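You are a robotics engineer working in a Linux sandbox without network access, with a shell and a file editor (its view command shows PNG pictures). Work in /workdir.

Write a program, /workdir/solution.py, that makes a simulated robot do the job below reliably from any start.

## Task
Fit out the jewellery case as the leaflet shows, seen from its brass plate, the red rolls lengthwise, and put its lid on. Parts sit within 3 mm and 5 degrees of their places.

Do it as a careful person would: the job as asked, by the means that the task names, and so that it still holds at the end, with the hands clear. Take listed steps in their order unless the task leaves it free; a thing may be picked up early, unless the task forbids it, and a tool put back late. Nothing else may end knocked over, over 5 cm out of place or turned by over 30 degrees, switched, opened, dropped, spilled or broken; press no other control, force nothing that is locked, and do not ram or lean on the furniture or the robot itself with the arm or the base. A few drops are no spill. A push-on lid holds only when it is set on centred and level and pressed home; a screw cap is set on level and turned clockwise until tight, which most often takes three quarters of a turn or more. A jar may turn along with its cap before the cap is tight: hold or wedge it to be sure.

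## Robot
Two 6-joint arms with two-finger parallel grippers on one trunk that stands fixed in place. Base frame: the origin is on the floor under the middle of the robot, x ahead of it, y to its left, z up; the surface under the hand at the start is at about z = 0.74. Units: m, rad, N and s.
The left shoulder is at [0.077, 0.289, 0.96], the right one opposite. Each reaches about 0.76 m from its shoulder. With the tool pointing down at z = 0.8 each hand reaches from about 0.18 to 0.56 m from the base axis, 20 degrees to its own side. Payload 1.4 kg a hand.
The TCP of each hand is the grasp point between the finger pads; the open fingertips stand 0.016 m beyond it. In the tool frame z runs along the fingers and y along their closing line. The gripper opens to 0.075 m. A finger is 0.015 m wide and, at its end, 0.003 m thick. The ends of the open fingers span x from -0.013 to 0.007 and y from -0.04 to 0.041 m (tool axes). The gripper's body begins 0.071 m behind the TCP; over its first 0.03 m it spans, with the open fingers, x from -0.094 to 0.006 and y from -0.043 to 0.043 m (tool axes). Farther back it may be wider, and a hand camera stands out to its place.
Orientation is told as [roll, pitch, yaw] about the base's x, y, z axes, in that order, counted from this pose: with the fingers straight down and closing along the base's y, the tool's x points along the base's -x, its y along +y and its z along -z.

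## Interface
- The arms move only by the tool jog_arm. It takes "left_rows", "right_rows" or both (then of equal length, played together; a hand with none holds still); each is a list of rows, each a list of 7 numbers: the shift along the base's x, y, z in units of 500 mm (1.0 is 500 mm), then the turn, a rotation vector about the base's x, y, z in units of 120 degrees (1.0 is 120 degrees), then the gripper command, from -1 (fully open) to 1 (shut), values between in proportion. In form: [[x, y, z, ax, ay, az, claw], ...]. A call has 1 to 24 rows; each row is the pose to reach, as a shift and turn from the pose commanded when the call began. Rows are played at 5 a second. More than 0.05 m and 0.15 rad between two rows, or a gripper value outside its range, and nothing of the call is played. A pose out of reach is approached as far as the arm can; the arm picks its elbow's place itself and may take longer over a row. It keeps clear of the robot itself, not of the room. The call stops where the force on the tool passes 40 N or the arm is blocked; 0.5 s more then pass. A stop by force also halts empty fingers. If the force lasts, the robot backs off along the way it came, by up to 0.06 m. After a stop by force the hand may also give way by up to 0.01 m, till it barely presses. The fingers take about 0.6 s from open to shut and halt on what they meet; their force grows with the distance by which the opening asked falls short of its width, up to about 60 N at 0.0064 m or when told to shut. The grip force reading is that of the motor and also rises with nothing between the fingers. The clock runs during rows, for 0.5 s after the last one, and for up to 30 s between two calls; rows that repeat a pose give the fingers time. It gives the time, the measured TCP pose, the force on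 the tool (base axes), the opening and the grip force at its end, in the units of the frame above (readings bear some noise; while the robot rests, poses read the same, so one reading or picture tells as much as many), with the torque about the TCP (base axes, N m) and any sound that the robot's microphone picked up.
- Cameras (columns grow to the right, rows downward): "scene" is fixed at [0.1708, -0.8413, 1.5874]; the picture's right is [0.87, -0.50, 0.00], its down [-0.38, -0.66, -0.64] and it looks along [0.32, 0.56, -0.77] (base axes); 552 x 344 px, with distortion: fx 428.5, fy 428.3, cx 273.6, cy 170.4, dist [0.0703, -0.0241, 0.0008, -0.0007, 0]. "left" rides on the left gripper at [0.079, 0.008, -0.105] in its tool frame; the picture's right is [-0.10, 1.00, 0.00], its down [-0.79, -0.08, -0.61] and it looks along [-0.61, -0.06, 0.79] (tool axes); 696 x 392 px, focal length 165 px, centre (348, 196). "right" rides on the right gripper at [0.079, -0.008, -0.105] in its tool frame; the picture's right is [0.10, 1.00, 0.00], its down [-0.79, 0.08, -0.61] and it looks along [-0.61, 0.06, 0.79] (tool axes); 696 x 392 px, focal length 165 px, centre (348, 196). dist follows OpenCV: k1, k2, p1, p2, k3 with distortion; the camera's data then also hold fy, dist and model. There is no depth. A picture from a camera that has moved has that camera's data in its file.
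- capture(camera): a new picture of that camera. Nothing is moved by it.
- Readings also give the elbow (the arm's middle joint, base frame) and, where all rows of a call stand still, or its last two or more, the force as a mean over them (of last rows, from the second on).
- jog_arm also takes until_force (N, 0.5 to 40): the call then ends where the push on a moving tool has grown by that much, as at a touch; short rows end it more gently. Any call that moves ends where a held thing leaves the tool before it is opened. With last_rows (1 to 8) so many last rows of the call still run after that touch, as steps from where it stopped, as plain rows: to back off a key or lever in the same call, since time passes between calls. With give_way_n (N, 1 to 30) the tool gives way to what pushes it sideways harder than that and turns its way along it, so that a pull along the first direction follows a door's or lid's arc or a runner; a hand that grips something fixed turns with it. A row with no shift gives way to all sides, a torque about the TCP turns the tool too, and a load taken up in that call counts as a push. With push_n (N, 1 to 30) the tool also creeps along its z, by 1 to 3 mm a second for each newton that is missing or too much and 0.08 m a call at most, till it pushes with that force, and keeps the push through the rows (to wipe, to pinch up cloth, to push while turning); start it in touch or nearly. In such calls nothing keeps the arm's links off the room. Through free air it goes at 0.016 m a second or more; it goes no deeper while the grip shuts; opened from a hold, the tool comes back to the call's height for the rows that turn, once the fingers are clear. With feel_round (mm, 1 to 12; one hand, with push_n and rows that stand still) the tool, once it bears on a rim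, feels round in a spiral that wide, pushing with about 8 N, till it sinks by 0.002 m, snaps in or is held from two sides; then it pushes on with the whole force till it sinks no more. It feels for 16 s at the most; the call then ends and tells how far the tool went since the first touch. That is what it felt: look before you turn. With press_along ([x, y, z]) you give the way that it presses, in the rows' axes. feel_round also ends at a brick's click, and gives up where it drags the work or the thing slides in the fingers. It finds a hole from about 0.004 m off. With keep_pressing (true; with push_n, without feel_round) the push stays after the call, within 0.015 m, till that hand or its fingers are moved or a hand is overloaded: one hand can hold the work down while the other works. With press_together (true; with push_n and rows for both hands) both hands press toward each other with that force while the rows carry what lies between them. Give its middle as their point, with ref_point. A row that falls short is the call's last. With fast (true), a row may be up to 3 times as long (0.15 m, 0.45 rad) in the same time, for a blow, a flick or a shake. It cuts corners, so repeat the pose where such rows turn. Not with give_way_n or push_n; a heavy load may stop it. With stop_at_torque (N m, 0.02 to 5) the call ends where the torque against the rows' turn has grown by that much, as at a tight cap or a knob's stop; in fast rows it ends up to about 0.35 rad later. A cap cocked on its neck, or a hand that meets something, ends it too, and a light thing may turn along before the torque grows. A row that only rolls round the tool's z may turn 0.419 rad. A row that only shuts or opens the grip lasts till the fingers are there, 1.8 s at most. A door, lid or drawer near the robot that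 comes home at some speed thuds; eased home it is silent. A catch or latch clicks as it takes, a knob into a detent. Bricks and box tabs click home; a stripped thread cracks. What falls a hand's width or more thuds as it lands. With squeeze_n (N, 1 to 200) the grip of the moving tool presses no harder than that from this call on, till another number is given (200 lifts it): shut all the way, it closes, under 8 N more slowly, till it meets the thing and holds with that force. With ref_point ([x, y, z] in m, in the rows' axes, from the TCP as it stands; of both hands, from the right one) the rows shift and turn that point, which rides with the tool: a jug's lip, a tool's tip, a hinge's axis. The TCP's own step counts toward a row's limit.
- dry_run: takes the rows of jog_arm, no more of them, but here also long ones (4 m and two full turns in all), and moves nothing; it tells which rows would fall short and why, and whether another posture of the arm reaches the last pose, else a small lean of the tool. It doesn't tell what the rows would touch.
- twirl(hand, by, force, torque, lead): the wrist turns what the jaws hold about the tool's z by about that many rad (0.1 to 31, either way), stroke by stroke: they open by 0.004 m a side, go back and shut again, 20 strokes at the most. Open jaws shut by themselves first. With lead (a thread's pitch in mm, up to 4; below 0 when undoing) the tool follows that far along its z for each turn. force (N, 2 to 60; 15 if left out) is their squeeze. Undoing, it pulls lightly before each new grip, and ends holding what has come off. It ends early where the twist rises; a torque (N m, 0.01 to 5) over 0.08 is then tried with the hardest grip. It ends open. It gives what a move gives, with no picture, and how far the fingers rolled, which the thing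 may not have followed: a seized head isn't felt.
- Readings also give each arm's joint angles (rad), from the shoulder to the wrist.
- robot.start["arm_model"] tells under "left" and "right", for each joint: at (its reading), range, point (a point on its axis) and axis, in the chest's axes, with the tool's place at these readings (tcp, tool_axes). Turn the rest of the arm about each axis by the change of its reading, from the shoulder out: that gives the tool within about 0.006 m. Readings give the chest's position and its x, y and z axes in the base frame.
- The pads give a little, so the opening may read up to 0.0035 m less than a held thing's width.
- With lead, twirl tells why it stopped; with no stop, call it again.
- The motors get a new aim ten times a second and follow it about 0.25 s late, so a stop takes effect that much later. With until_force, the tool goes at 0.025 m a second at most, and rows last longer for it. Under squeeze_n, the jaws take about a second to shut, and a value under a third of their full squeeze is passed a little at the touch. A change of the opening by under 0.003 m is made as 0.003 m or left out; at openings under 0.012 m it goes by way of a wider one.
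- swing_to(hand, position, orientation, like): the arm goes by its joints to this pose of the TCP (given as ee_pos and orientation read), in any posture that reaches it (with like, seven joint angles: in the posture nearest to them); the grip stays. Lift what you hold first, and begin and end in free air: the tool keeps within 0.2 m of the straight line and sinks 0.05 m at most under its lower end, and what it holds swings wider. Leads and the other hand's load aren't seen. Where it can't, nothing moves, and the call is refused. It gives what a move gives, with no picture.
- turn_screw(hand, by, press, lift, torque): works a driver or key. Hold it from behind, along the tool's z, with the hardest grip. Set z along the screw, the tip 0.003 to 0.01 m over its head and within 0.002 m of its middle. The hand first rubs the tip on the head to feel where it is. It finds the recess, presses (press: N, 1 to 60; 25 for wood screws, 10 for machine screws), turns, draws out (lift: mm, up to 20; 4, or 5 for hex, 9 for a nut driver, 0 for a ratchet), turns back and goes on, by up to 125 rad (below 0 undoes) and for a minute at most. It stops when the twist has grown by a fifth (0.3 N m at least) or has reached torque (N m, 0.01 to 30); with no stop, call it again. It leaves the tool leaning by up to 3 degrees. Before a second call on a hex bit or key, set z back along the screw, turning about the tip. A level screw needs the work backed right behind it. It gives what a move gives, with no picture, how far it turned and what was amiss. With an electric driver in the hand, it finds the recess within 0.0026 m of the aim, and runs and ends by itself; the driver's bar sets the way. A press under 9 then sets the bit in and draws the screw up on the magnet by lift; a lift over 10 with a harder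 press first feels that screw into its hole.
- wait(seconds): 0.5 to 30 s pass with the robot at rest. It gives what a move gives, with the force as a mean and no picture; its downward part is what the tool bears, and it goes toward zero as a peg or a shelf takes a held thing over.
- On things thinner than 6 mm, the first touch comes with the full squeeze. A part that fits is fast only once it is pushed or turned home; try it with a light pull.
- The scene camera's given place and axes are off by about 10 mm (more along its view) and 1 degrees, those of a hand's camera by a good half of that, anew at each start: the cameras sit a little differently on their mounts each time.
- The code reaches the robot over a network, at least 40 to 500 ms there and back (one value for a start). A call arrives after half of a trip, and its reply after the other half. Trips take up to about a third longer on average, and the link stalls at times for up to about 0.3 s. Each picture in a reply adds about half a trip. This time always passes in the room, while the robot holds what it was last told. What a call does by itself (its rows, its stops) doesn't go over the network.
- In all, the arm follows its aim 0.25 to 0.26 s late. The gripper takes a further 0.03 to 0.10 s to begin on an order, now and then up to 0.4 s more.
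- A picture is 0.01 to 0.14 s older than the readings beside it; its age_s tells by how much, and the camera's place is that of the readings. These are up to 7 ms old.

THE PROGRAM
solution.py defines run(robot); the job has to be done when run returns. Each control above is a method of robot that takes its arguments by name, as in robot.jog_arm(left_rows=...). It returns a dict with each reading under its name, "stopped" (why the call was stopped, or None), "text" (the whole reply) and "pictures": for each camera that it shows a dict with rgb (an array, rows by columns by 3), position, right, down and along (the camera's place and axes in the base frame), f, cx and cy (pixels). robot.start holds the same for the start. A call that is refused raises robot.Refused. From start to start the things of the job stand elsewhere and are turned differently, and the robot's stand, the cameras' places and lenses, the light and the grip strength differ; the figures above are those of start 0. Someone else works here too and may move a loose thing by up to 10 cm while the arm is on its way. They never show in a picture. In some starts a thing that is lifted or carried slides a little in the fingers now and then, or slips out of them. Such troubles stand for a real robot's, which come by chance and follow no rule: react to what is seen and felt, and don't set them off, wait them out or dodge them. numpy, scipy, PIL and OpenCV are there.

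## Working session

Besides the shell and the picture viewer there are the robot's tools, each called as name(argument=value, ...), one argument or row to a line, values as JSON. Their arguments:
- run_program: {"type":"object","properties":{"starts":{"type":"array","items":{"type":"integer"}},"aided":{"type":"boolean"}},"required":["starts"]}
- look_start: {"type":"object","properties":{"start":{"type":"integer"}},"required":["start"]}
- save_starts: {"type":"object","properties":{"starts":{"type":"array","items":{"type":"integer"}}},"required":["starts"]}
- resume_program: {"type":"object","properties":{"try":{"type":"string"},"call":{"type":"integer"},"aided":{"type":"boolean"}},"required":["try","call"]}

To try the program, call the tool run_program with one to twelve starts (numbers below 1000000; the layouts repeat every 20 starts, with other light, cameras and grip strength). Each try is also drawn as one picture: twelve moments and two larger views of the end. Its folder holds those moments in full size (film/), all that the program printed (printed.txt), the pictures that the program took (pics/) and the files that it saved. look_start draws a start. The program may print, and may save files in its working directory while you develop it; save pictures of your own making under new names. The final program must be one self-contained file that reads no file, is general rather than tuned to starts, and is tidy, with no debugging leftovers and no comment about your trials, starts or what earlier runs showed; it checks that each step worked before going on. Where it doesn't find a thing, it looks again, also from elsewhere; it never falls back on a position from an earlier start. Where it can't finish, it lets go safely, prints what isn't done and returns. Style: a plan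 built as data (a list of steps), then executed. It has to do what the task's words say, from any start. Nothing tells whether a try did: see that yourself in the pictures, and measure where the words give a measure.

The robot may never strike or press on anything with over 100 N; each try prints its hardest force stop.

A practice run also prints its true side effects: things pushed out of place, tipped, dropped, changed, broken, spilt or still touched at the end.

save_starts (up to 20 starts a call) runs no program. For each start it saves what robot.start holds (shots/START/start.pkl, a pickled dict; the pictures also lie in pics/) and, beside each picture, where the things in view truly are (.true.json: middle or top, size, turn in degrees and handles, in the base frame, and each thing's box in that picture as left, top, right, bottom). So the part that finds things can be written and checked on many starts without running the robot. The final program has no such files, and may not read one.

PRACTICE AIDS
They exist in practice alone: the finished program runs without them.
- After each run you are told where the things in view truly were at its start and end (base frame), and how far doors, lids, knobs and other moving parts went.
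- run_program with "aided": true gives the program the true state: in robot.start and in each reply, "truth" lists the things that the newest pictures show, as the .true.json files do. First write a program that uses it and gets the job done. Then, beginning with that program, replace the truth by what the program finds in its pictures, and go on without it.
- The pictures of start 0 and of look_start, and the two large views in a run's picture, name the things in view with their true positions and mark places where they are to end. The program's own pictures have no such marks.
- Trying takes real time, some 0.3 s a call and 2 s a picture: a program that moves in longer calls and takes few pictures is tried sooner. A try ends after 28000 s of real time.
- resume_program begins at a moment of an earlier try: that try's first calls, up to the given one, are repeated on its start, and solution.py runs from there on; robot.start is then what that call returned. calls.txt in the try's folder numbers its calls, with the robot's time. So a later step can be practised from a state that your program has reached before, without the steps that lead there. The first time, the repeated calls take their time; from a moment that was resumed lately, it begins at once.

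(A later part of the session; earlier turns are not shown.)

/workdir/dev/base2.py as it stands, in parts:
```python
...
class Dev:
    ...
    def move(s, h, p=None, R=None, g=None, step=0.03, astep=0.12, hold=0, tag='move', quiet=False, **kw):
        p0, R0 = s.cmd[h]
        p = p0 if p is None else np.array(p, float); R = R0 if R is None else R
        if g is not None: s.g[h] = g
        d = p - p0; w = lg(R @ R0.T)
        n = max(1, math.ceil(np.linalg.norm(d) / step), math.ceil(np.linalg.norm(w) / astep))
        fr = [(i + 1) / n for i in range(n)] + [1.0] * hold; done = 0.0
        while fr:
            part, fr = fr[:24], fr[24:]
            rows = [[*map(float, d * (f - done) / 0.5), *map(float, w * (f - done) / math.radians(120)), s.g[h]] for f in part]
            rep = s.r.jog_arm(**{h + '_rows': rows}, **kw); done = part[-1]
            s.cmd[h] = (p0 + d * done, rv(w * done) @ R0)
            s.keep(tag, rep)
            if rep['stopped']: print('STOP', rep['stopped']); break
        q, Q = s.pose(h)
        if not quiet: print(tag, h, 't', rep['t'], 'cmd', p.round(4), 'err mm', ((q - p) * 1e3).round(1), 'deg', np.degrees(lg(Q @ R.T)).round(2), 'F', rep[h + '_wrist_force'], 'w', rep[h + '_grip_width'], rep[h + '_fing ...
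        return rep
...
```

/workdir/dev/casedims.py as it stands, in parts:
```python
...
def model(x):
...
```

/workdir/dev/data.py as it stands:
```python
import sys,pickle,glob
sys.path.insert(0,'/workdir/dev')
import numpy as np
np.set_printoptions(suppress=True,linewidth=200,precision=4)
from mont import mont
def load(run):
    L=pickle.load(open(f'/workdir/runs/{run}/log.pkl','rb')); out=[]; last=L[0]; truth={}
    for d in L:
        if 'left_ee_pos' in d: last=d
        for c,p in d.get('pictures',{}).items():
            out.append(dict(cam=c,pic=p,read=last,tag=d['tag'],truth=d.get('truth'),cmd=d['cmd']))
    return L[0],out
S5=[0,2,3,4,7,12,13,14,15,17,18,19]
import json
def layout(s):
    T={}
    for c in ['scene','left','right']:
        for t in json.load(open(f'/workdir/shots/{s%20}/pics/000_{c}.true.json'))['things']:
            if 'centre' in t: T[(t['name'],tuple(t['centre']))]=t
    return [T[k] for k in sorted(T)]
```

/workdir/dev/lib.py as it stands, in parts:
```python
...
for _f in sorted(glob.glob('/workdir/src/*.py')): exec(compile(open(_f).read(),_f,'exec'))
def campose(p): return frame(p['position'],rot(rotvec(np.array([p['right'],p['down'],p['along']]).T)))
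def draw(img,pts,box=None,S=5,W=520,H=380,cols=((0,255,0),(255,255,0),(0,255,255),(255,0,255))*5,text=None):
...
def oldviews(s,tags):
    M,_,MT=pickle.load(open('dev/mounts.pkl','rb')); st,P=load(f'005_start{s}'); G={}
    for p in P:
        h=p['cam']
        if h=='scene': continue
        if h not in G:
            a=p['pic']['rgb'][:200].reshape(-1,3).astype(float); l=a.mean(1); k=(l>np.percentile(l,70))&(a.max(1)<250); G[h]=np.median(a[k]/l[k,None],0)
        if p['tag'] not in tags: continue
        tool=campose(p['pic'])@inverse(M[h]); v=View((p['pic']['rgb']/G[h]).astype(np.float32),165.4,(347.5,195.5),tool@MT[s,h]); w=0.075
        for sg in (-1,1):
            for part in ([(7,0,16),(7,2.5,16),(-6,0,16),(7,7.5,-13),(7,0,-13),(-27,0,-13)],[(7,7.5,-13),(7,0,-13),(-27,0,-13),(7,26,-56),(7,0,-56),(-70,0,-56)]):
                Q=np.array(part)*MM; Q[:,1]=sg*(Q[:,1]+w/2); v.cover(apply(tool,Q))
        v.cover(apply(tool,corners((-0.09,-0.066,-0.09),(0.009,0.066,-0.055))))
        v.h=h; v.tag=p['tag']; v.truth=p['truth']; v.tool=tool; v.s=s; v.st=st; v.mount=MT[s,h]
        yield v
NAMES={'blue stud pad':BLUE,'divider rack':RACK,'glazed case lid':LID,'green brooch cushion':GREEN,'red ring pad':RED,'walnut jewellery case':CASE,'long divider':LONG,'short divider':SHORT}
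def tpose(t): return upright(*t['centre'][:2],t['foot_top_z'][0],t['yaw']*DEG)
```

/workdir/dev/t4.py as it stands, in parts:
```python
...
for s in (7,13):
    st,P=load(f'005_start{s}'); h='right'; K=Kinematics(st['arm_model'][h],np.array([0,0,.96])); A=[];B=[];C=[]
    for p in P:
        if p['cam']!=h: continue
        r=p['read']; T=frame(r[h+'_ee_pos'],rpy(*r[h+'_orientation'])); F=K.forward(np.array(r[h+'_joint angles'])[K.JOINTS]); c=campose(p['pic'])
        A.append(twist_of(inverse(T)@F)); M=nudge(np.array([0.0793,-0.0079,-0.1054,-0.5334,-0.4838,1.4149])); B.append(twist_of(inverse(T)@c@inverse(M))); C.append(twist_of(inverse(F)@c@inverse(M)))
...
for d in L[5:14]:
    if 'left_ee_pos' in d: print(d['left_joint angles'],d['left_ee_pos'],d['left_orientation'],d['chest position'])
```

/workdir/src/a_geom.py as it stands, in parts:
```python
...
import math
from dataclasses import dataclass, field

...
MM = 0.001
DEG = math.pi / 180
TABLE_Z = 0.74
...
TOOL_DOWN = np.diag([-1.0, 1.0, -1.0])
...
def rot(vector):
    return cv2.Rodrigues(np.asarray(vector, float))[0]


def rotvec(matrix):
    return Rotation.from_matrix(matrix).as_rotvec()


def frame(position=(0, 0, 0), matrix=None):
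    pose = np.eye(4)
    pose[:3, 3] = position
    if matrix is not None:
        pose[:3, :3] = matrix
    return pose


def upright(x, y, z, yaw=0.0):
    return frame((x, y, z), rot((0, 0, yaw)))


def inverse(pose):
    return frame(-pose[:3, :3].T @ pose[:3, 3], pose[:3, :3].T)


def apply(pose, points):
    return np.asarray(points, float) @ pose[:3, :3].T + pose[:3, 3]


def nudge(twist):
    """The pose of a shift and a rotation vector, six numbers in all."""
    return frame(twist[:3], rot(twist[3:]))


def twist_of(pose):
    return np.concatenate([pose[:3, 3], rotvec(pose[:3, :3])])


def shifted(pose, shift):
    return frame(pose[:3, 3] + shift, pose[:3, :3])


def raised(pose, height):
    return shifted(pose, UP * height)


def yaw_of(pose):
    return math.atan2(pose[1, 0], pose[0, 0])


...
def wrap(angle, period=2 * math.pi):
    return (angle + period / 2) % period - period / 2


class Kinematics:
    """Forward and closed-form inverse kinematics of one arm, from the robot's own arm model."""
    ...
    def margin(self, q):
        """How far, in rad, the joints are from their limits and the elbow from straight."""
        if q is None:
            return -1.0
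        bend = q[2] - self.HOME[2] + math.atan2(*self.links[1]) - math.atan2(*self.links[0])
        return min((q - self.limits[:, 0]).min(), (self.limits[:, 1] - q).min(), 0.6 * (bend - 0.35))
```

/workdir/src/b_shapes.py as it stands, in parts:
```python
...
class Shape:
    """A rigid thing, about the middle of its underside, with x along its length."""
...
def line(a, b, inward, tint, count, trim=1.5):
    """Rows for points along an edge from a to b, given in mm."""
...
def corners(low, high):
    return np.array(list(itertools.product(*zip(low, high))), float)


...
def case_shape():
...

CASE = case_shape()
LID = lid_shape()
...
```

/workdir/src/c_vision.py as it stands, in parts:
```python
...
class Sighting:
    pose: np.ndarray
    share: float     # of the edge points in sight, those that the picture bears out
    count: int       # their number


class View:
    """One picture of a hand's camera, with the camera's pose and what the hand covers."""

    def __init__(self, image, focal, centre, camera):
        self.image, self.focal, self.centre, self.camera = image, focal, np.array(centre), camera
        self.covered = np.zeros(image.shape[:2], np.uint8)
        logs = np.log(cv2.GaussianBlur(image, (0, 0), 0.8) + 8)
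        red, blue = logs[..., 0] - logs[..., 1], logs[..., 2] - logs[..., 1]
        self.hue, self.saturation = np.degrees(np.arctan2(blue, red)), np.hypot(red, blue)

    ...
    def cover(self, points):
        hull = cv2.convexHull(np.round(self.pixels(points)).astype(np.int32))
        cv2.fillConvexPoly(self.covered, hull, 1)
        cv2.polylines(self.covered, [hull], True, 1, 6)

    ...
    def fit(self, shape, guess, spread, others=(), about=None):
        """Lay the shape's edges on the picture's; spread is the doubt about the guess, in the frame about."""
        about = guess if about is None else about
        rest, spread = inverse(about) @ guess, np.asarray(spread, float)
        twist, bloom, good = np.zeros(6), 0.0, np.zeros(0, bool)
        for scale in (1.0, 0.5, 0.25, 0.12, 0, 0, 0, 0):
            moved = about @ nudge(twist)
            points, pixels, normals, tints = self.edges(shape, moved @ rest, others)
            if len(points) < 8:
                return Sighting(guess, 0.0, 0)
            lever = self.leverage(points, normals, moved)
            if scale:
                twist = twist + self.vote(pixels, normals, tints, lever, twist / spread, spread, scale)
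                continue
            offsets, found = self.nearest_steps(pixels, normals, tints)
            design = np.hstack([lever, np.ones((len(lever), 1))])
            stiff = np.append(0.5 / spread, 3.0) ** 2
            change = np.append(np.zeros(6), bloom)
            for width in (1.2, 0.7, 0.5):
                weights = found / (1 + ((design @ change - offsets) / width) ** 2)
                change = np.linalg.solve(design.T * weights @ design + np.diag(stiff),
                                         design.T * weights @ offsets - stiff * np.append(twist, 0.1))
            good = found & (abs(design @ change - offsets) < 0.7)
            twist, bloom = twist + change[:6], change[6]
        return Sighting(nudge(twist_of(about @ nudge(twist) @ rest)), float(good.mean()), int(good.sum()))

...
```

```bash
cd /workdir; python - <<'E'
s=open('src/c_vision.py').read()
s=s.replace('''    count: int       # their number
''','''    count: int       # their number
    certainty: np.ndarray = None    # the inverse of the pose's covariance, from the picture alone
''')
s=s.replace('''        return Sighting(nudge(twist_of(about @ nudge(twist) @ rest)), float(good.mean()), int(good.sum()))''','''        pose = nudge(twist_of(about @ nudge(twist) @ rest))
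        return Sighting(pose, float(good.mean()), int(good.sum()), lever[good].T @ lever[good])''')
open('src/c_vision.py','w').write(s)
s=open('src/b_shapes.py').read()
s=s.replace('''CASE = case_shape()''','''def fingers_shape():
    """The outline of the open fingers in the tool's frame, as their own camera sees it."""
    edges = []
    for side in (-1, 1):
        tip, knee, root = (6.7, side * 40.0, 16), (7.1, side * 44.3, -10.6), (7.2, side * 56.5, -40)
        front, back, heel = (6.7, side * 37.5, 16), (-5.7, side * 37.5, 16), (-31.8, side * 37.5, -20)
        edges += [line(tip, knee, (0, -side, 0), "dark", 12, 3), line(knee, root, (0, -side, 0), "dark", 16, 3),
                  line(back, heel, (0, side, 0), "dark", 20, 3), line(front, back, (0, side, 0), "dark", 4, 3),
                  line(front, tip, (0, 0, -1), "dark", 3, 1)]
    return Shape("fingers", np.zeros(3), 2 * math.pi, "dark", [], 0.0, np.zeros((0, 2, 3)), np.vstack(edges))


FINGERS = fingers_shape()
CASE = case_shape()''')
open('src/b_shapes.py','w').write(s)
E
cat > src/d_arm.py <<'E'


# ---------------------------------------------------------------- one arm

OPEN = 75 * MM
TIP = 16 * MM                                         # the fingertips beyond the TCP
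LAG = np.array([5, 23, 14, 10, 12, 8]) * 1e-3         # by how much friction makes each joint trail its command
WRIST = np.array([0, 0, 0, 1, 1, 1])
SHAKE = (3.4, -2.9, 2.4, -1.9, 1.4, -1.0, 0.5, 0.0)   # a dying wobble, in units of that lag
FINGER = [np.array(part) * MM for part in (
    [(7, 0, 16), (7, 2.5, 16), (-6, 0, 16), (7, 7.5, -13), (7, 0, -13), (-27, 0, -13)],
    [(7, 7.5, -13), (7, 0, -13), (-27, 0, -13), (7, 26, -56), (7, 0, -56), (-70, 0, -56)])]
PALM = corners((-94, -66, -90), (9, 66, -55)) * MM


class Trouble(Exception):
    """A step did not work."""


def hand_parts(opening):
    """The fingers and the palm as convex clouds of points in the tool's frame."""
    return [(part + (0, opening / 2, 0)) * (1, side, 1) for part in FINGER for side in (-1, 1)] + [PALM]


def split_turn(matrix):
    """A tool's orientation as a heading and a lean (a level rotation vector) under that heading."""
    x, y, z, w = Rotation.from_matrix(matrix @ TOOL_DOWN).as_quat()
    heading = 2 * math.atan2(z, w)
    return heading, rotvec(rot((0, 0, -heading)) @ matrix @ TOOL_DOWN)


def tool_turn(heading, lean=0.0, roll=0.0):
    """The tool's orientation; with a lean above zero the fingers point away from the camera."""
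    return rot((0, 0, heading)) @ rot((roll, 0, 0)) @ rot((0, -lean, 0)) @ TOOL_DOWN


class Arm:
    """An arm with its gripper and camera. Poses are true ones, joint angles are as the motors read them."""

    def __init__(self, robot, side):
        self.robot, self.side, self.reply = robot, side, robot.start
        self.model = Kinematics(robot.start["arm_model"][side], np.array(robot.start["chest position"]))
        self.offsets, self.skew = np.zeros(6), np.eye(4)    # what the readings miss, at the joints and the tool
        self.bias = np.zeros(6)                              # what the commands have to add against sag
        self.command, self.claw, self.squeeze = self.read_pose(), -1.0, 200.0
        picture = robot.start["pictures"][side]
        self.given_mount = self.mount = inverse(self.command) @ self.given_camera(picture)
        colours = picture["rgb"][:len(picture["rgb"]) // 2].reshape(-1, 3) + 1.0
        light = colours.mean(1)
        self.white = np.median((colours / light[:, None])[light >= np.percentile(light, 70)], 0)

    # ---- readings

    def read_pose(self):
        turn = Rotation.from_euler("xyz", self.reply[self.side + "_orientation"]).as_matrix()
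        return frame(self.reply[self.side + "_ee_pos"], turn @ TOOL_DOWN)

    def joints_at(self, read_pose):
        solved = self.model.solve(read_pose)
        read = np.array(self.reply[self.side + "_joint angles"])[self.model.JOINTS]
        return read if solved is None else 0.65 * solved + 0.35 * read

    @property
    def joints(self):
        return self.joints_at(self.read_pose())

    @property
    def pose(self):
        return self.forward(self.joints)

    @property
    def opening(self):
        return self.reply[self.side + "_grip_width"]

    def forward(self, joints):
        return self.model.forward(joints + self.offsets) @ self.skew

    def solve(self, pose):
        joints = self.model.solve(pose @ inverse(self.skew))
        return None if joints is None else joints - self.offsets

    def margin(self, pose):
        return self.model.margin(self.solve(pose))

    # ---- pictures

    @staticmethod
    def given_camera(picture):
        axes = np.array([picture["right"], picture["down"], picture["along"]]).T
        return frame(picture["position"], rot(rotvec(axes)))

    def look(self):
        picture = self.robot.capture(camera=self.side)["pictures"][self.side]
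        view = View((picture["rgb"] / self.white).astype(np.float32), picture["f"],
                    (picture["cx"] - 0.5, picture["cy"] - 0.5))
        view.joints = self.joints_at(self.given_camera(picture) @ inverse(self.given_mount))
        view.opening = self.opening
        return self.situate(view)

    def situate(self, view):
        """Give a view of this arm its camera's pose, and mark what the hand covers."""
        view.tool = self.forward(view.joints)
        view.camera = view.tool @ self.mount
        view.covered[:] = 0
        for part in hand_parts(view.opening):
            view.cover(apply(view.tool, part))
        return view

    def find_mount(self, views):
        """Where the camera sits on the hand, from the open fingers, which all its pictures share."""
        mean = View(np.mean([view.image for view in views], 0), views[0].focal, views[0].centre)
        spread = (4 * MM, 4 * MM, 8 * MM, 0.007, 0.007, 0.007)
        fits = (mean.fit(FINGERS, frame((0, 0, depth)) @ inverse(self.given_mount), spread, about=np.eye(4))
                for depth in (0, -8 * MM, 8 * MM))
        self.mount = inverse(max(fits, key=lambda fit: fit.share).pose)

    # ---- moving

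    def play(self, commands):
        """Command these joint angles in turn, in as few calls as their number allows."""
        poses, last = [], self.command
        for joints in commands:
            pose = self.model.forward(np.clip(joints, self.model.limits[:, 0] + 0.01, self.model.limits[:, 1] - 0.01))
            step = twist_of(inverse(last) @ pose)
            count = int(max(np.linalg.norm(step[:3]) / 0.048, np.linalg.norm(step[3:]) / 0.145)) + 1
            poses += [last @ nudge(step * k / count) for k in range(1, count)] + [pose]
            last = pose
        for first in range(0, len(poses), 24):
            batch = poses[first:first + 24]
            rows = [[*((pose[:3, 3] - self.command[:3, 3]) / 0.5).tolist(),
                     *(rotvec(pose[:3, :3] @ self.command[:3, :3].T) / (120 * DEG)).tolist(), self.claw]
                    for pose in batch]
            try:
                self.reply = self.robot.jog_arm(**{self.side + "_rows": rows}, squeeze_n=self.squeeze)
            except self.robot.Refused as refusal:
                raise Trouble(f"a move of the {self.side} arm was refused: {refusal}") from None
            if self.reply["stopped"] or "out of reach" in self.reply["text"]:
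                self.command = self.read_pose()
                raise Trouble(f"the {self.side} arm stopped: {self.reply['stopped'] or 'out of reach'}")
            self.command = batch[-1]

    def follow(self, path):
        """Go through these joint angles, with each command ahead by what friction takes."""
        commands, last, lead = [], self.joints, 0
        for joints in path:
            lead = LAG * np.tanh((joints - last) / 0.002)
            commands.append(joints + self.bias + lead)
            last = joints
        self.play(commands + [last + self.bias + share * lead for share in (1, 1, 0.3)])

    def stretch(self, start, goal, pace):
        """Joint angles along a straight way, turning the way round that the wrist allows."""
        first, last = self.solve(start), self.solve(goal)
        if self.model.margin(last) < 0:
            raise Trouble(f"the {self.side} arm does not reach {goal[:3, 3].round(3)}")
        (heading, lean), (end_heading, end_lean) = split_turn(start[:3, :3]), split_turn(goal[:3, :3])
        rough = 0 if first is None else (last - first)[[0, 5]] @ np.sign(self.model.axes[[0, 5], 2])
        turn = rough + wrap(end_heading - heading - rough)
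        way = goal[:3, 3] - start[:3, 3]
        count = int(max(np.linalg.norm(way) / pace, math.hypot(turn, *(end_lean - lean)) / 0.12)) + 1
        path = [self.solve(frame(start[:3, 3] + share * way,
                                 rot((0, 0, heading + share * turn)) @ rot(lean + share * (end_lean - lean)) @ TOOL_DOWN))
                for share in np.arange(1, count + 1) / count]
        return [joints for joints in path if joints is not None]

    def move(self, *poses, pace=0.03):
        stops = [self.pose, *poses]
        self.follow([joints for a, b in zip(stops, stops[1:]) for joints in self.stretch(a, b, pace)])

    def travel(self, goal, height, front):
        """Go over the things with the TCP at that height, and turn only nearer to the robot than x = front."""
        start = self.pose
        ends = [raised(pose, max(height - pose[2, 3], 0)) for pose in (start, goal)]
        step = twist_of(inverse(ends[0]) @ ends[1])
        far = np.linalg.norm(step[:3]) > 0.06 or np.linalg.norm(step[3:]) > 0.3
        inner = [shifted(pose, (front - pose[0, 3], 0, 0)) for pose in ends if far and pose[0, 3] > front + 0.01]
        self.move(*(pose for pose in (ends[0], *inner, ends[1]) if self.margin(pose) > 0), goal)

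    def shake_to(self, joints):
        """Bring the wrist to these angles: a dying wobble leaves it in the middle of its friction."""
        wanted = np.where(WRIST, joints, self.joints)
        self.play([wanted + self.bias + size * LAG * WRIST for size in SHAKE])
        miss = (wanted - self.joints) * WRIST
        self.bias = self.bias + miss * np.clip(abs(miss) / 0.01, 0.4, 0.9)

    def grip(self, opening, squeeze=200.0):
        """Set the fingers, while the arm rests where it is and presses on nothing."""
        self.claw, self.squeeze = float(np.clip(1 - 2 * opening / OPEN, -1, 1)), squeeze
        self.play([self.joints + self.bias] * 7)

    def reset(self):
        """After a stop the commanded pose is unknown; a swing to where the tool stands makes it known."""
        pose = self.read_pose()
        angles = Rotation.from_matrix(pose[:3, :3] @ TOOL_DOWN).as_euler("xyz")
        try:
            self.reply = self.robot.swing_to(hand=self.side, position=pose[:3, 3].tolist(), orientation=angles.tolist())
            self.command = pose
        except self.robot.Refused:
            pass
        self.bias = np.zeros(6)


def calibrate(arms, records):
    """Fit what the arms' readings miss, so that each thing stands level in one place in all views.

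    A record is (arm, view, shape, sighting).
    """
    shapes = list(dict.fromkeys(shape for _, _, shape, _ in records))
    places = [max((fit for _, _, seen, fit in records if seen is shape), key=lambda fit: fit.count).pose
              for shape in shapes]
    least = np.diag(np.array([0.8 * MM] * 3 + [0.004] * 3) ** 2)
    terms = []
    for arm, view, shape, fit in records:
        doubt = np.linalg.inv(fit.certainty + np.eye(6)) + least * (np.linalg.norm((view.camera - fit.pose)[:3, 3]) / 0.22) ** 2
        terms.append((arms.index(arm), view.joints, arm.mount @ inverse(view.camera) @ fit.pose, shapes.index(shape),
                      np.linalg.cholesky(np.linalg.inv(doubt)).T))
    usual = np.tile([0.04] * 6 + [1.5 * MM] * 3 + [0.012] * 3, len(arms))

    def misses(values):
        errors, spots = values[:len(usual)].reshape(-1, 12), values[len(usual):].reshape(-1, 3)
        skews = [nudge(error[6:]) for error in errors]
        intos = [inverse(upright(x, y, TABLE_Z, yaw)) for x, y, yaw in spots]
        rows = [weight @ twist_of(intos[thing] @ arms[k].model.forward(joints + errors[k, :6]) @ skews[k] @ local)
                for k, joints, local, thing, weight in terms]
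        return np.concatenate([row / (1 + row @ row / 30) ** 0.35 for row in rows] + [values[:len(usual)] / usual])

    start = np.concatenate([np.append(arm.offsets, twist_of(arm.skew)) for arm in arms]
                           + [(*place[:2, 3], yaw_of(place)) for place in places])
    values = least_squares(misses, start, x_scale="jac", max_nfev=25).x
    for arm, error in zip(arms, values[:len(usual)].reshape(-1, 12)):
        arm.offsets, arm.skew = error[:6], nudge(error[6:])
E
python - <<'E'
s=open('/workdir/src/c_vision.py').read()
s=s.replace('''    def __init__(self, image, focal, centre, camera):
        self.image, self.focal, self.centre, self.camera = image, focal, np.array(centre), camera
''','''    def __init__(self, image, focal, centre):
        self.image, self.focal, self.centre = image, focal, np.array(centre)
        self.camera, self.tool, self.joints, self.opening = np.eye(4), np.eye(4), None, None
''')
open('/workdir/src/c_vision.py','w').write(s)
s=open('/workdir/dev/lib.py').read()
s=s.replace("165.4,(347.5,195.5),tool@MT[s,h]); w=0.075","165.4,(347.5,195.5)); v.camera=tool@MT[s,h]; w=0.075")
open('/workdir/dev/lib.py','w').write(s)
E
python - <<'E'
import sys; sys.path.insert(0,'/workdir/dev')
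from lib import *
for s in (0,7,13):
    st=pickle.load(open(f'shots/{s}/start.pkl','rb')); print([(st['pictures'][h]['f'],st['pictures'][h]['cx'],st['pictures'][h]['cy']) for h in ('left','right')],st['chest position'])
K=Kinematics(st['arm_model']['left'],np.array([0,0,.96])); print(K.limits.T,K.axes,K.points)
K=Kinematics(st['arm_model']['right'],np.array([0,0,.96])); print(K.axes)
E
```

```text
[(165.4, 348.0, 196.0), (165.4, 348.0, 196.0)] [0.0001, 0.0, 0.9602]
[(165.4, 348.0, 196.0), (165.4, 348.0, 196.0)] [0.0001, -0.0001, 0.9601]
[(165.4, 348.0, 196.0), (165.4, 348.0, 196.0)] [0.0001, -0.0001, 0.9599]
[[-2.5831 -1.5359  0.0349 -1.5359  0.0349 -2.0595]
 [ 3.0194  2.0595  3.0543  1.5359  3.1067  2.0595]] [[ 0.  0. -1.]
 [-0.  1.  0.]
 [-0.  1.  0.]
 [-0.  1. -0.]
 [ 1.  0.  0.]
 [ 0.  0.  1.]] [[0.06   0.3    0.9191]
 [0.08   0.3    0.96  ]
 [0.08   0.2999 1.224 ]
 [0.3249 0.3    1.284 ]
 [0.3645 0.3    1.21  ]
 [0.325  0.3    1.1747]]
[[ 0.      0.      1.    ]
 [-0.      1.      0.    ]
 [-0.      1.      0.    ]
 [-0.      1.      0.    ]
 [-1.     -0.0001 -0.    ]
 [ 0.     -0.0001 -1.    ]]
```

```bash
cd /workdir; cat > src/e_plan.py <<'E'


# ---------------------------------------------------------------- choosing grasps and places

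@dataclass(frozen=True)
class Handling:
    """How a kind of part is held and fitted; lengths are in mm, angles in degrees."""

    width: float          # between the fingers
    open_to: float        # on the way to it
    loosen_to: float      # to let go
    squeeze: float        # N
    tip_height: float     # of the fingertips over its underside
    headings: tuple       # of the hand on it
    spots: tuple          # along it, where the hand may hold it to fit it
    other_spots: tuple    # where it may also be held to be brought nearer
    entry: float          # height of its underside over its seat where it meets the case's rim
    slant: tuple          # along its x and y, so that one corner meets the case first
    aside: tuple          # of its place at that moment, toward that corner
    drop: float           # what is left of the way down when the fingers let go


PAD_HANDLING = Handling(53, 75, 60, 25, 19, (0, 90, 180, 270), (0,), (), 24.1, (5, 5), (-2, -2), 7)
HANDLING = {
    LONG: Handling(5, 30, 16, 60, 11, (0, 180), (-14, -8, -46), (-74, -60, 0, 14, 46), 24.1, (1.5, 0), (-0.8, 0), 0),
    SHORT: Handling(5, 30, 16, 60, 11, (0, 180), (22, -24, -32), (-46, 0), 24.1, (2, 0), (-0.8, 0), 0),
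    LID: Handling(19, 55, 45, 60, 29, tuple(range(0, 360, 15)), (0,), (), 9.0, (1.5, 2), (2.5, 2.5), 0),
    RED: PAD_HANDLING, GREEN: PAD_HANDLING, BLUE: PAD_HANDLING,
}
LEANS = (-30, -20, -10, 0, 10, 17, 24, 30, 35, 39)
CAMERA_BODY = corners((-22, -22, -24), (22, 22, 2)) * MM


@dataclass(eq=False)
class Thing:
    """A thing on the table; one that stands in another keeps its pose relative to that."""

    shape: Shape
    local: np.ndarray
    holder: "Thing" = None

    @property
    def pose(self):
        return self.local if self.holder is None else self.holder.pose @ self.local

    def put(self, pose, holder=None):
        self.local = nudge(twist_of(pose if holder is None else inverse(holder.pose) @ pose))
        self.holder = holder


@dataclass
class Transfer:
    """One arm takes a part by a grasp (the tool's pose on it) to its seat, or to a spot on the table."""

    cost: float
    arm: Arm
    grasp: np.ndarray
    seat: np.ndarray = None
    spot: np.ndarray = None


def alike(shape, pose):
    """The poses in which the shape looks the same."""
    return [pose @ upright(0, 0, 0, turn) for turn in np.arange(0, 2 * math.pi - 0.01, shape.period)]


def grasps(shape, fitting):
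    """(cost, grasp) for the ways to hold a part, either to fit it or only to bring it nearer."""
    how = HANDLING[shape]
    spots, rolls = (how.spots, (0,)) if fitting else (how.spots + how.other_spots, (0, -7, 7, -14, 14, -20, 20))
    for heading, (rank, spot), lean, roll in itertools.product(how.headings, enumerate(spots), LEANS, rolls):
        turn = tool_turn(heading * DEG, lean * DEG, roll * DEG)
        pinch = rot((0, 0, heading * DEG)) @ (spot, 0, how.tip_height + 7) * MM
        cost = ((lean - 10) / 22) ** 2 + (abs(lean) > 30) + abs(roll) / 2 + 0.3 * min(rank, 3)
        if shape is LID:
            cost += abs(math.cos(heading * DEG))
        yield cost, frame(pinch - turn[:, 2] * (TIP - 7 * MM), turn)


def strain(arm, tool):
    """A cost for working at this pose, from how near the arm is to its limits there and a little above."""
    margin = arm.margin(tool)
    if margin > 0.06:
        margin = min(margin, arm.margin(raised(tool, 0.06)))
    return math.inf if margin <= 0.06 else (0.15 / margin) ** 2


def clearance(points, things):
    """The least distance from the points to any of the things."""
    least = math.inf
    for thing in things:
        local, boxes = apply(inverse(thing.pose), points)[:, None], thing.shape.boxes
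        least = min(least, np.linalg.norm(local - np.clip(local, boxes[:, 0], boxes[:, 1]), axis=2).min())
    return least


def crowding(arm, tool, opening, things):
    """A cost for how near the open hand comes to the table and the things."""
    clouds = hand_parts(opening) + [apply(arm.mount, CAMERA_BODY)]
    points = [apply(tool, ((cloud[:, None] + cloud) / 2).reshape(-1, 3)) for cloud in clouds]
    room = min(clearance(np.vstack(points), things), np.vstack(points[2:])[:, 2].min() - TABLE_Z,
               np.vstack(points[:2])[:, 2].min() - TABLE_Z + 6 * MM)
    return 12 * max(1 - room / (14 * MM), 0) ** 2


def seat_options(arms, shape, seat, case, neighbours):
    """Every way to hold a part over its seat, the easiest first."""
    options = []
    for arm, turned, (cost, grasp) in itertools.product(arms, alike(shape, seat), grasps(shape, True)):
        tool = case.pose @ turned @ grasp
        cost += strain(arm, tool)
        if cost < math.inf:
            tips = apply(tool, [(0, side * HANDLING[shape].loosen_to * MM / 2, TIP) for side in (-1, 1)])
            options.append(Transfer(cost + 1.5 * (clearance(tips, neighbours) < 6 * MM), arm, grasp, seat=turned))
    return sorted(options, key=lambda option: option.cost)


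def with_pick(options, shape, pose, things, keep):
    """The best few of the options, with the cost of taking the part at this pose added."""
    reached = sorted((replace(option, cost=option.cost + strain(option.arm, pose @ option.grasp)) for option in options),
                     key=lambda option: option.cost)
    near = [thing for thing in things if np.linalg.norm((thing.pose - pose)[:2, 3]) < 0.32]
    best = []
    for option in reached:
        if option.cost == math.inf or len(best) == keep and option.cost >= best[-1].cost:
            break
        option.cost += crowding(option.arm, pose @ option.grasp, HANDLING[shape].open_to * MM, near)
        best = sorted(best + [option], key=lambda option: option.cost)[:keep]
    return best


def free_spots(shape, things, area):
    """(cost, pose) for the places within the area (low and high x, y) where the part can stand free."""
    low, high = area
    rim = np.array(list(itertools.product(np.linspace(-0.5, 0.5, 9), (-0.5, 0, 0.5), (0.2,)))) * shape.size
    for x, y, yaw in itertools.product(np.arange(low[0] + 0.01, high[0], 0.03), np.arange(low[1], high[1], 0.03),
                                       np.arange(0, shape.period - 0.01, 22.5 * DEG)):
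        pose = upright(x, y, TABLE_Z, yaw)
        points = apply(pose, rim)
        if (points[:, :2] > low).all() and (points[:, :2] < high).all():
            room = clearance(points, things)
            if room > 16 * MM:
                yield (20 * MM / room) ** 2, pose


def plan_transfer(arms, part, seat, case, things, area):
    """The easiest way to bring a part to its seat: straight there, or first to a spot that suits better."""
    shape, others = part.shape, [thing for thing in things if thing is not part]
    pads = [thing for thing in others if thing.holder is case and thing.shape.lumps]
    options = seat_options(arms, shape, seat, case, pads)
    best = min(with_pick(options, shape, part.pose, others, 1), default=None)
    limit = best.cost - 3.5 if best else math.inf
    if not options or limit < options[0].cost + 1:
        return best
    takes = [take for arm in arms for take in with_pick(
        [Transfer(cost, arm, grasp) for cost, grasp in grasps(shape, False)], shape, part.pose, others, 8)]
    handy = [option for option in options if option.cost < options[0].cost + 1.2][:24]
    for cost, spot in sorted(free_spots(shape, others, area), key=lambda entry: entry[0]):
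        puts = [replace(take, cost=take.cost + cost + strain(take.arm, turned @ take.grasp), spot=turned)
                for take in takes if take.cost + cost + options[0].cost < limit for turned in alike(shape, spot)]
        put = min(puts, key=lambda option: option.cost, default=None)
        if put is None or put.cost + options[0].cost >= limit:
            continue
        put.cost += crowding(put.arm, put.spot @ put.grasp, HANDLING[shape].open_to * MM, others)
        for onward in with_pick(handy, shape, spot, others, 1):
            if put.cost + onward.cost < limit:
                best, limit = put, put.cost + onward.cost - 0.15
    return best
E
sed -i 's/from dataclasses import dataclass, field/from dataclasses import dataclass, field, replace/' src/a_geom.py
cat > dev/t5.py <<'E'
from lib import *
class R: pass
P=PITCH
SE=[(LONG,0,0,0),(SHORT,-P,0,90),(SHORT,P,0,90),(GREEN,0,P,0),(RED,-2*P,P,0),(RED,2*P,P,0),(BLUE,-2*P,-P,0),(BLUE,2*P,-P,0),(LID,0,0,0)]
for s in map(int,sys.argv[1:]):
    r=R(); r.start=pickle.load(open(f'shots/{s}/start.pkl','rb')); arms=[Arm(r,h) for h in('left','right')]
    things=[Thing(NAMES[t['name']] if 'rack' not in t['name'] else replace(RACK,boxes=RACK.boxes[:1]),tpose(t)) for t in layout(s) if t['name'] in NAMES]; case=[t for t in things if t.shape is CASE][0]
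    xy=np.array([t.pose[:2,3] for t in things]); area=(xy.min(0)-0.02,np.array([case.pose[0,3]+0.06,xy[:,1].max()+0.03])); out=[]; t0=time.time()
    for sh,x,y,yaw in SE:
        seat=upright(x,y,LEDGE if sh is LID else FLOOR,yaw*DEG); c=[t for t in things if t.shape is sh and t.holder is None]
        if not c: out.append('?'); continue
        part=c[0]; o=''
        for k in range(4):
            tr=plan_transfer(arms,part,seat,case,things,area)
            if tr is None: o+='NONE'; break
            l=split_turn(tr.grasp[:3,:3])[1]/DEG; o+=f"{tr.arm.side[0].upper()}{-l[1]:.0f}"+(f"r{l[0]:.0f}" if abs(l[0])>3 else '')+(f"({tr.cost:.0f})" if tr.cost>3.5 else '')
            if tr.spot is None: break
            part.put(tr.spot)
        part.put(case.pose@seat,case); out.append(o)
    print(s,f'{time.time()-t0:.0f}s',*out,flush=True)
E
(python dev/t5.py 0 1 2 3 4 5 6 7 8 9 > v/o1.txt & python dev/t5.py 10 11 12 13 14 15 16 17 18 19 > v/o2.txt; wait); cat v/o1.txt v/o2.txt
```

```text
0 1s L24R10 R10 R30(5) R39 R10 R17 R17 R24 R30
1 1s L17r14(9)R10 R35 L-10R17 R10 R10 R10 R17 R24 R17
2 2s L30R17 R24(4) R39(7) R17 R10 L39(7) R17 L10R24 R30
3 1s L-0r-20(12)R10 L24(4) L0r-7(8)R17 R10 R10 R30 R10 R17 R17
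4 2s R38r-15(13)R17 L-10(6)R17 L-0r-14(12)R17 R10 R10 R17 R10 R30 R10
5 1s L30(5) L24(4) L-0R17 L30 R10 R17 R10 R17 R17
6 1s L35(6) L-0R24 L-0R17 R17 R24 R10 R30 R17 R17
7 3s L17R10 L10R10 L10R17 R17 R10 L37r-22(17)R24 R17 R24 R39(6)
8 2s L17R17 L17R17 L17R24 R17 R10 R39(5) R10 R24 R17
9 1s L30(5) L-0R17 L-0R17 R17 R10 R10 R10 R10 R10
10 1s R39r-8(8)R10 R30 R35(5) R17 R17 R24 R10 R10 R35
11 1s R29r-15(10)R10 R30(5) R39(10) R24 R10 R17 R10 R10 R24
12 1s L30R10 R-0 R-30(7) R30 R17 R10 R-0 R10 R17
13 1s L30(5) L10R24 L10R24 R39(4) R24 R24 R24 R17 R30
14 1s L17R10 R-0 L17R17 R30 R10 R10 R10 R17 R10
15 1s R39r-8(9)R17 R39(7) R39(8)R24 R39(4) R10 R24 R10 R24 R17
16 1s L24R10 L17R10 L24R10 R30 R10 R10 R10 R39(4) R10
17 2s L10R17 L-0R17 L10R17 L39(6)R17 R17 R30 R10 R17 R38r15(12)R17
18 1s R39r-8(8)R17 R30(7) R39(10) R17 R24 R17 R24 R39(4) R38r-15(13)R17
19 0s R30(4) R30(4) R30(5) R30 R24 R35 R24 R10 R17
```

```bash
cd /workdir; python - <<'E'
s=open('src/e_plan.py').read()
s=s.replace("LEANS = (-30, -20, -10, 0, 10, 17, 24, 30, 35, 39)","LEANS = (-38, -30, -20, -10, 0, 10, 17, 24, 30, 35, 39)")
a=s.index('def grasps('); b=s.index('def strain(')
s=s[:a]+'''def grasps(shape, fitting):
    """(cost, grasp, approach) for the ways to hold a part, either to fit it or only to bring it nearer.

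    A far part may be approached a little askew; it squares up as the fingers shut.
    """
    how = HANDLING[shape]
    spots, skews = how.spots, [(0, 0)]
    if not fitting and shape is not LID:
        spots = how.spots + how.other_spots
        skews += [(0, roll) for roll in (-5, 5, -10, 10, -15, 15)]
        skews += [(twist, roll) for twist in (-12, 12) for roll in (0, -7, 7) if shape.lumps]
    for heading, (rank, spot), lean, (twist, roll) in itertools.product(how.headings, enumerate(spots), LEANS, skews):
        pinch = rot((0, 0, heading * DEG)) @ (spot, 0, how.tip_height + 7) * MM
        cost = ((lean - 10) / (22 if fitting else 30)) ** 2 + (abs(lean) > 30) + 0.3 * min(rank, 3)
        cost += abs(roll) / 2 + abs(twist) / 6 + (abs(math.cos(heading * DEG)) if shape is LID else 0)
        turns = tool_turn(heading * DEG, lean * DEG), tool_turn((heading + twist) * DEG, lean * DEG, roll * DEG)
        yield cost, *(frame(pinch - turn[:, 2] * (TIP - 7 * MM), turn) for turn in turns)


'''+s[b:]
s=s.replace('''    cost: float
    arm: Arm
    grasp: np.ndarray
''','''    arm: Arm
    cost: float
    grasp: np.ndarray
    approach: np.ndarray
''')
s=s.replace("for arm, turned, (cost, grasp) in","for arm, turned, (cost, grasp, _) in")
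s=s.replace("options.append(Transfer(cost + 1.5 * (clearance(tips, neighbours) < 6 * MM), arm, grasp, seat=turned))","cost += 1.5 * (clearance(tips, neighbours) < 6 * MM)\n            options.append(Transfer(arm, cost, grasp, grasp, seat=turned))")
s=s.replace("pose @ option.grasp","pose @ option.approach").replace("[Transfer(cost, arm, grasp) for cost, grasp in grasps(shape, False)]","[Transfer(arm, *way) for way in grasps(shape, False)]")
open('src/e_plan.py','w').write(s)
s=open('src/d_arm.py').read()
s=s.replace("PALM = corners((-94, -66, -90), (9, 66, -55)) * MM","PALM = np.vstack([corners((-74, -66, -71), (9, 66, -55)), corners((-94, -43, -100), (6, 43, -71))]) * MM")
open('src/d_arm.py','w').write(s)
s=open('src/a_geom.py').read()
s=s.replace("0.6 * (bend - 0.35)","0.5 * (bend - 0.22)")
open('src/a_geom.py','w').write(s)
E
sed -i 's/split_turn(tr.grasp/split_turn(tr.approach/' dev/t5.py
(python dev/t5.py 0 1 2 3 4 5 6 7 8 9 > v/o1.txt & python dev/t5.py 10 11 12 13 14 15 16 17 18 19 > v/o2.txt; wait); cat v/o1.txt v/o2.txt
```

```text
0 1s L24R10 R-0 R24(5) R39 R10 R10 R10 R24 R30
1 1s L30r10(7)R10 R30 L-30(5) R10 R10 R10 R17 R17 R17
2 2s L30R17 R24(4) R35(6) R17 R10 L39(6) R17 L10R24 R30
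3 1s L10r15(10)R10 L24(4) L-0r-5(8)R10 R10 R10 R30 R10 R17 R17
4 2s R39r-11(10)R10 L-0R17 L0r-10(9)R17 R10 R10 R17 R10 R30 R10
5 1s L24(4) L24(4) L-0R17 L30 R10 R17 R10 R17 R17
6 1s L30(6) R39(7) L-0R17 R17 R24 R10 R30 R17 R17
7 2s L17R10 L-0R10 L10R17 R17 R10 L38r-16(11)R24 R17 R24 R39(4)
8 2s L17R17 L10R17 L17R24 R17 R10 R39(4) R10 R24 R17
9 1s L30(5) L30(5) L-0R17 R17 R10 R10 R10 R10 R10
10 1s R39r-5(6)R10 R24 R35(4) R17 R17 R17 R10 R10 R30
11 1s R30r-10(8)R10 R30(5) R39(8) R17 R10 R17 R10 R10 R24
12 1s L30R10 R-0 R-20(6) R24 R17 R10 R17 R10 R10
13 1s L30(5) L-0R17 L10R17 R39 R24 R24 R24 R17 R30
14 1s L17R10 R-0 L17R17 R30 R10 R10 R10 R17 R10
15 1s R39(5)R17 R39(7) R39(11) R39(4) R10 R24 R10 R24 R17
16 1s L30R10 L17R10 L39(5) R24 R10 R10 R10 R39 R10
17 2s L30(5) L-0R17 L-0R17 L39(5) R17 R30 R10 R17 R39(10)
18 1s R39r-5(6)R17 R30(6) R35(8) R17 R24 R17 R24 R35(4) NONE
19 0s R30(4) R30(4) R30(4) R24 R24 R30 R17 R10 R10
```

```bash
cd /workdir; python - <<'E'
import sys; sys.path.insert(0,'/workdir/dev')
from lib import *
class R: pass
r=R(); r.start=pickle.load(open(f'shots/0/start.pkl','rb')); arms=[Arm(r,h) for h in('left','right')]; a=arms[1]; print(a.model.tool[:3,3],a.model.links)
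for hd,lean in ((0,0),(0,20),(0,30),(0,39),(0,45),(180,0),(180,-10),(180,-30),(180,-38),(110,0),(110,-20),(110,-30),(120,-38),(90,0)):
    ok=[d for d in np.arange(0.3,0.8,0.005) if a.margin(frame((0.06+d,-0.3,0.775),tool_turn(hd*DEG,lean*DEG)))>0.06]; print(hd,lean,round(max(ok),3) if ok else None)
for s,n in ((1,'long'),(3,'long'),(4,'long'),(11,'long'),(15,'long'),(7,'red'),(17,'lid'),(18,'lid'),(7,'lid')):
    for t in layout(s):
        if n in t['name']:
            print(s,n,t['centre'][:2],t['yaw'],[(round(np.hypot(*(t['centre']-a.model.base)[:2]),3).item(),round(math.atan2(*(t['centre']-a.model.base)[1::-1])/DEG)) for a in arms])
E
```

```text
[ 0.2811 -0.3     1.0438] [array([0.0001, 0.264 ]), array([0.245 , 0.0599]), array([ 0.   , -0.074])]
0 0 0.48
0 20 0.565
0 30 0.605
0 39 0.645
0 45 0.665
180 0 None
180 -10 None
180 -30 None
180 -38 None
110 0 0.535
110 -20 0.555
110 -30 0.56
120 -38 0.6
90 0 0.52
1 long [0.579, 0.097] -99.0 [(0.557, -21), (0.653, 37)]
3 long [0.612, 0.123] -101.0 [(0.58, -18), (0.695, 37)]
4 long [0.618, 0.103] -105.0 [(0.592, -19), (0.688, 36)]
11 long [0.604, 0.03] -97.0 [(0.607, -26), (0.636, 31)]
15 long [0.616, 0.076] -112.0 [(0.599, -22), (0.671, 34)]
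7 red [0.395, -0.431] 63.0 [(0.804, -65), (0.36, -21)]
7 red [0.68, 0.111] 113.0 [(0.648, -17), (0.744, 34)]
17 lid [0.679, -0.467] -6.0 [(0.986, -51), (0.641, -15)]
18 lid [0.608, -0.639] 128.0 [(1.087, -60), (0.644, -32)]
7 lid [0.632, -0.572] 74.0 [(1.043, -57), (0.633, -25)]
```

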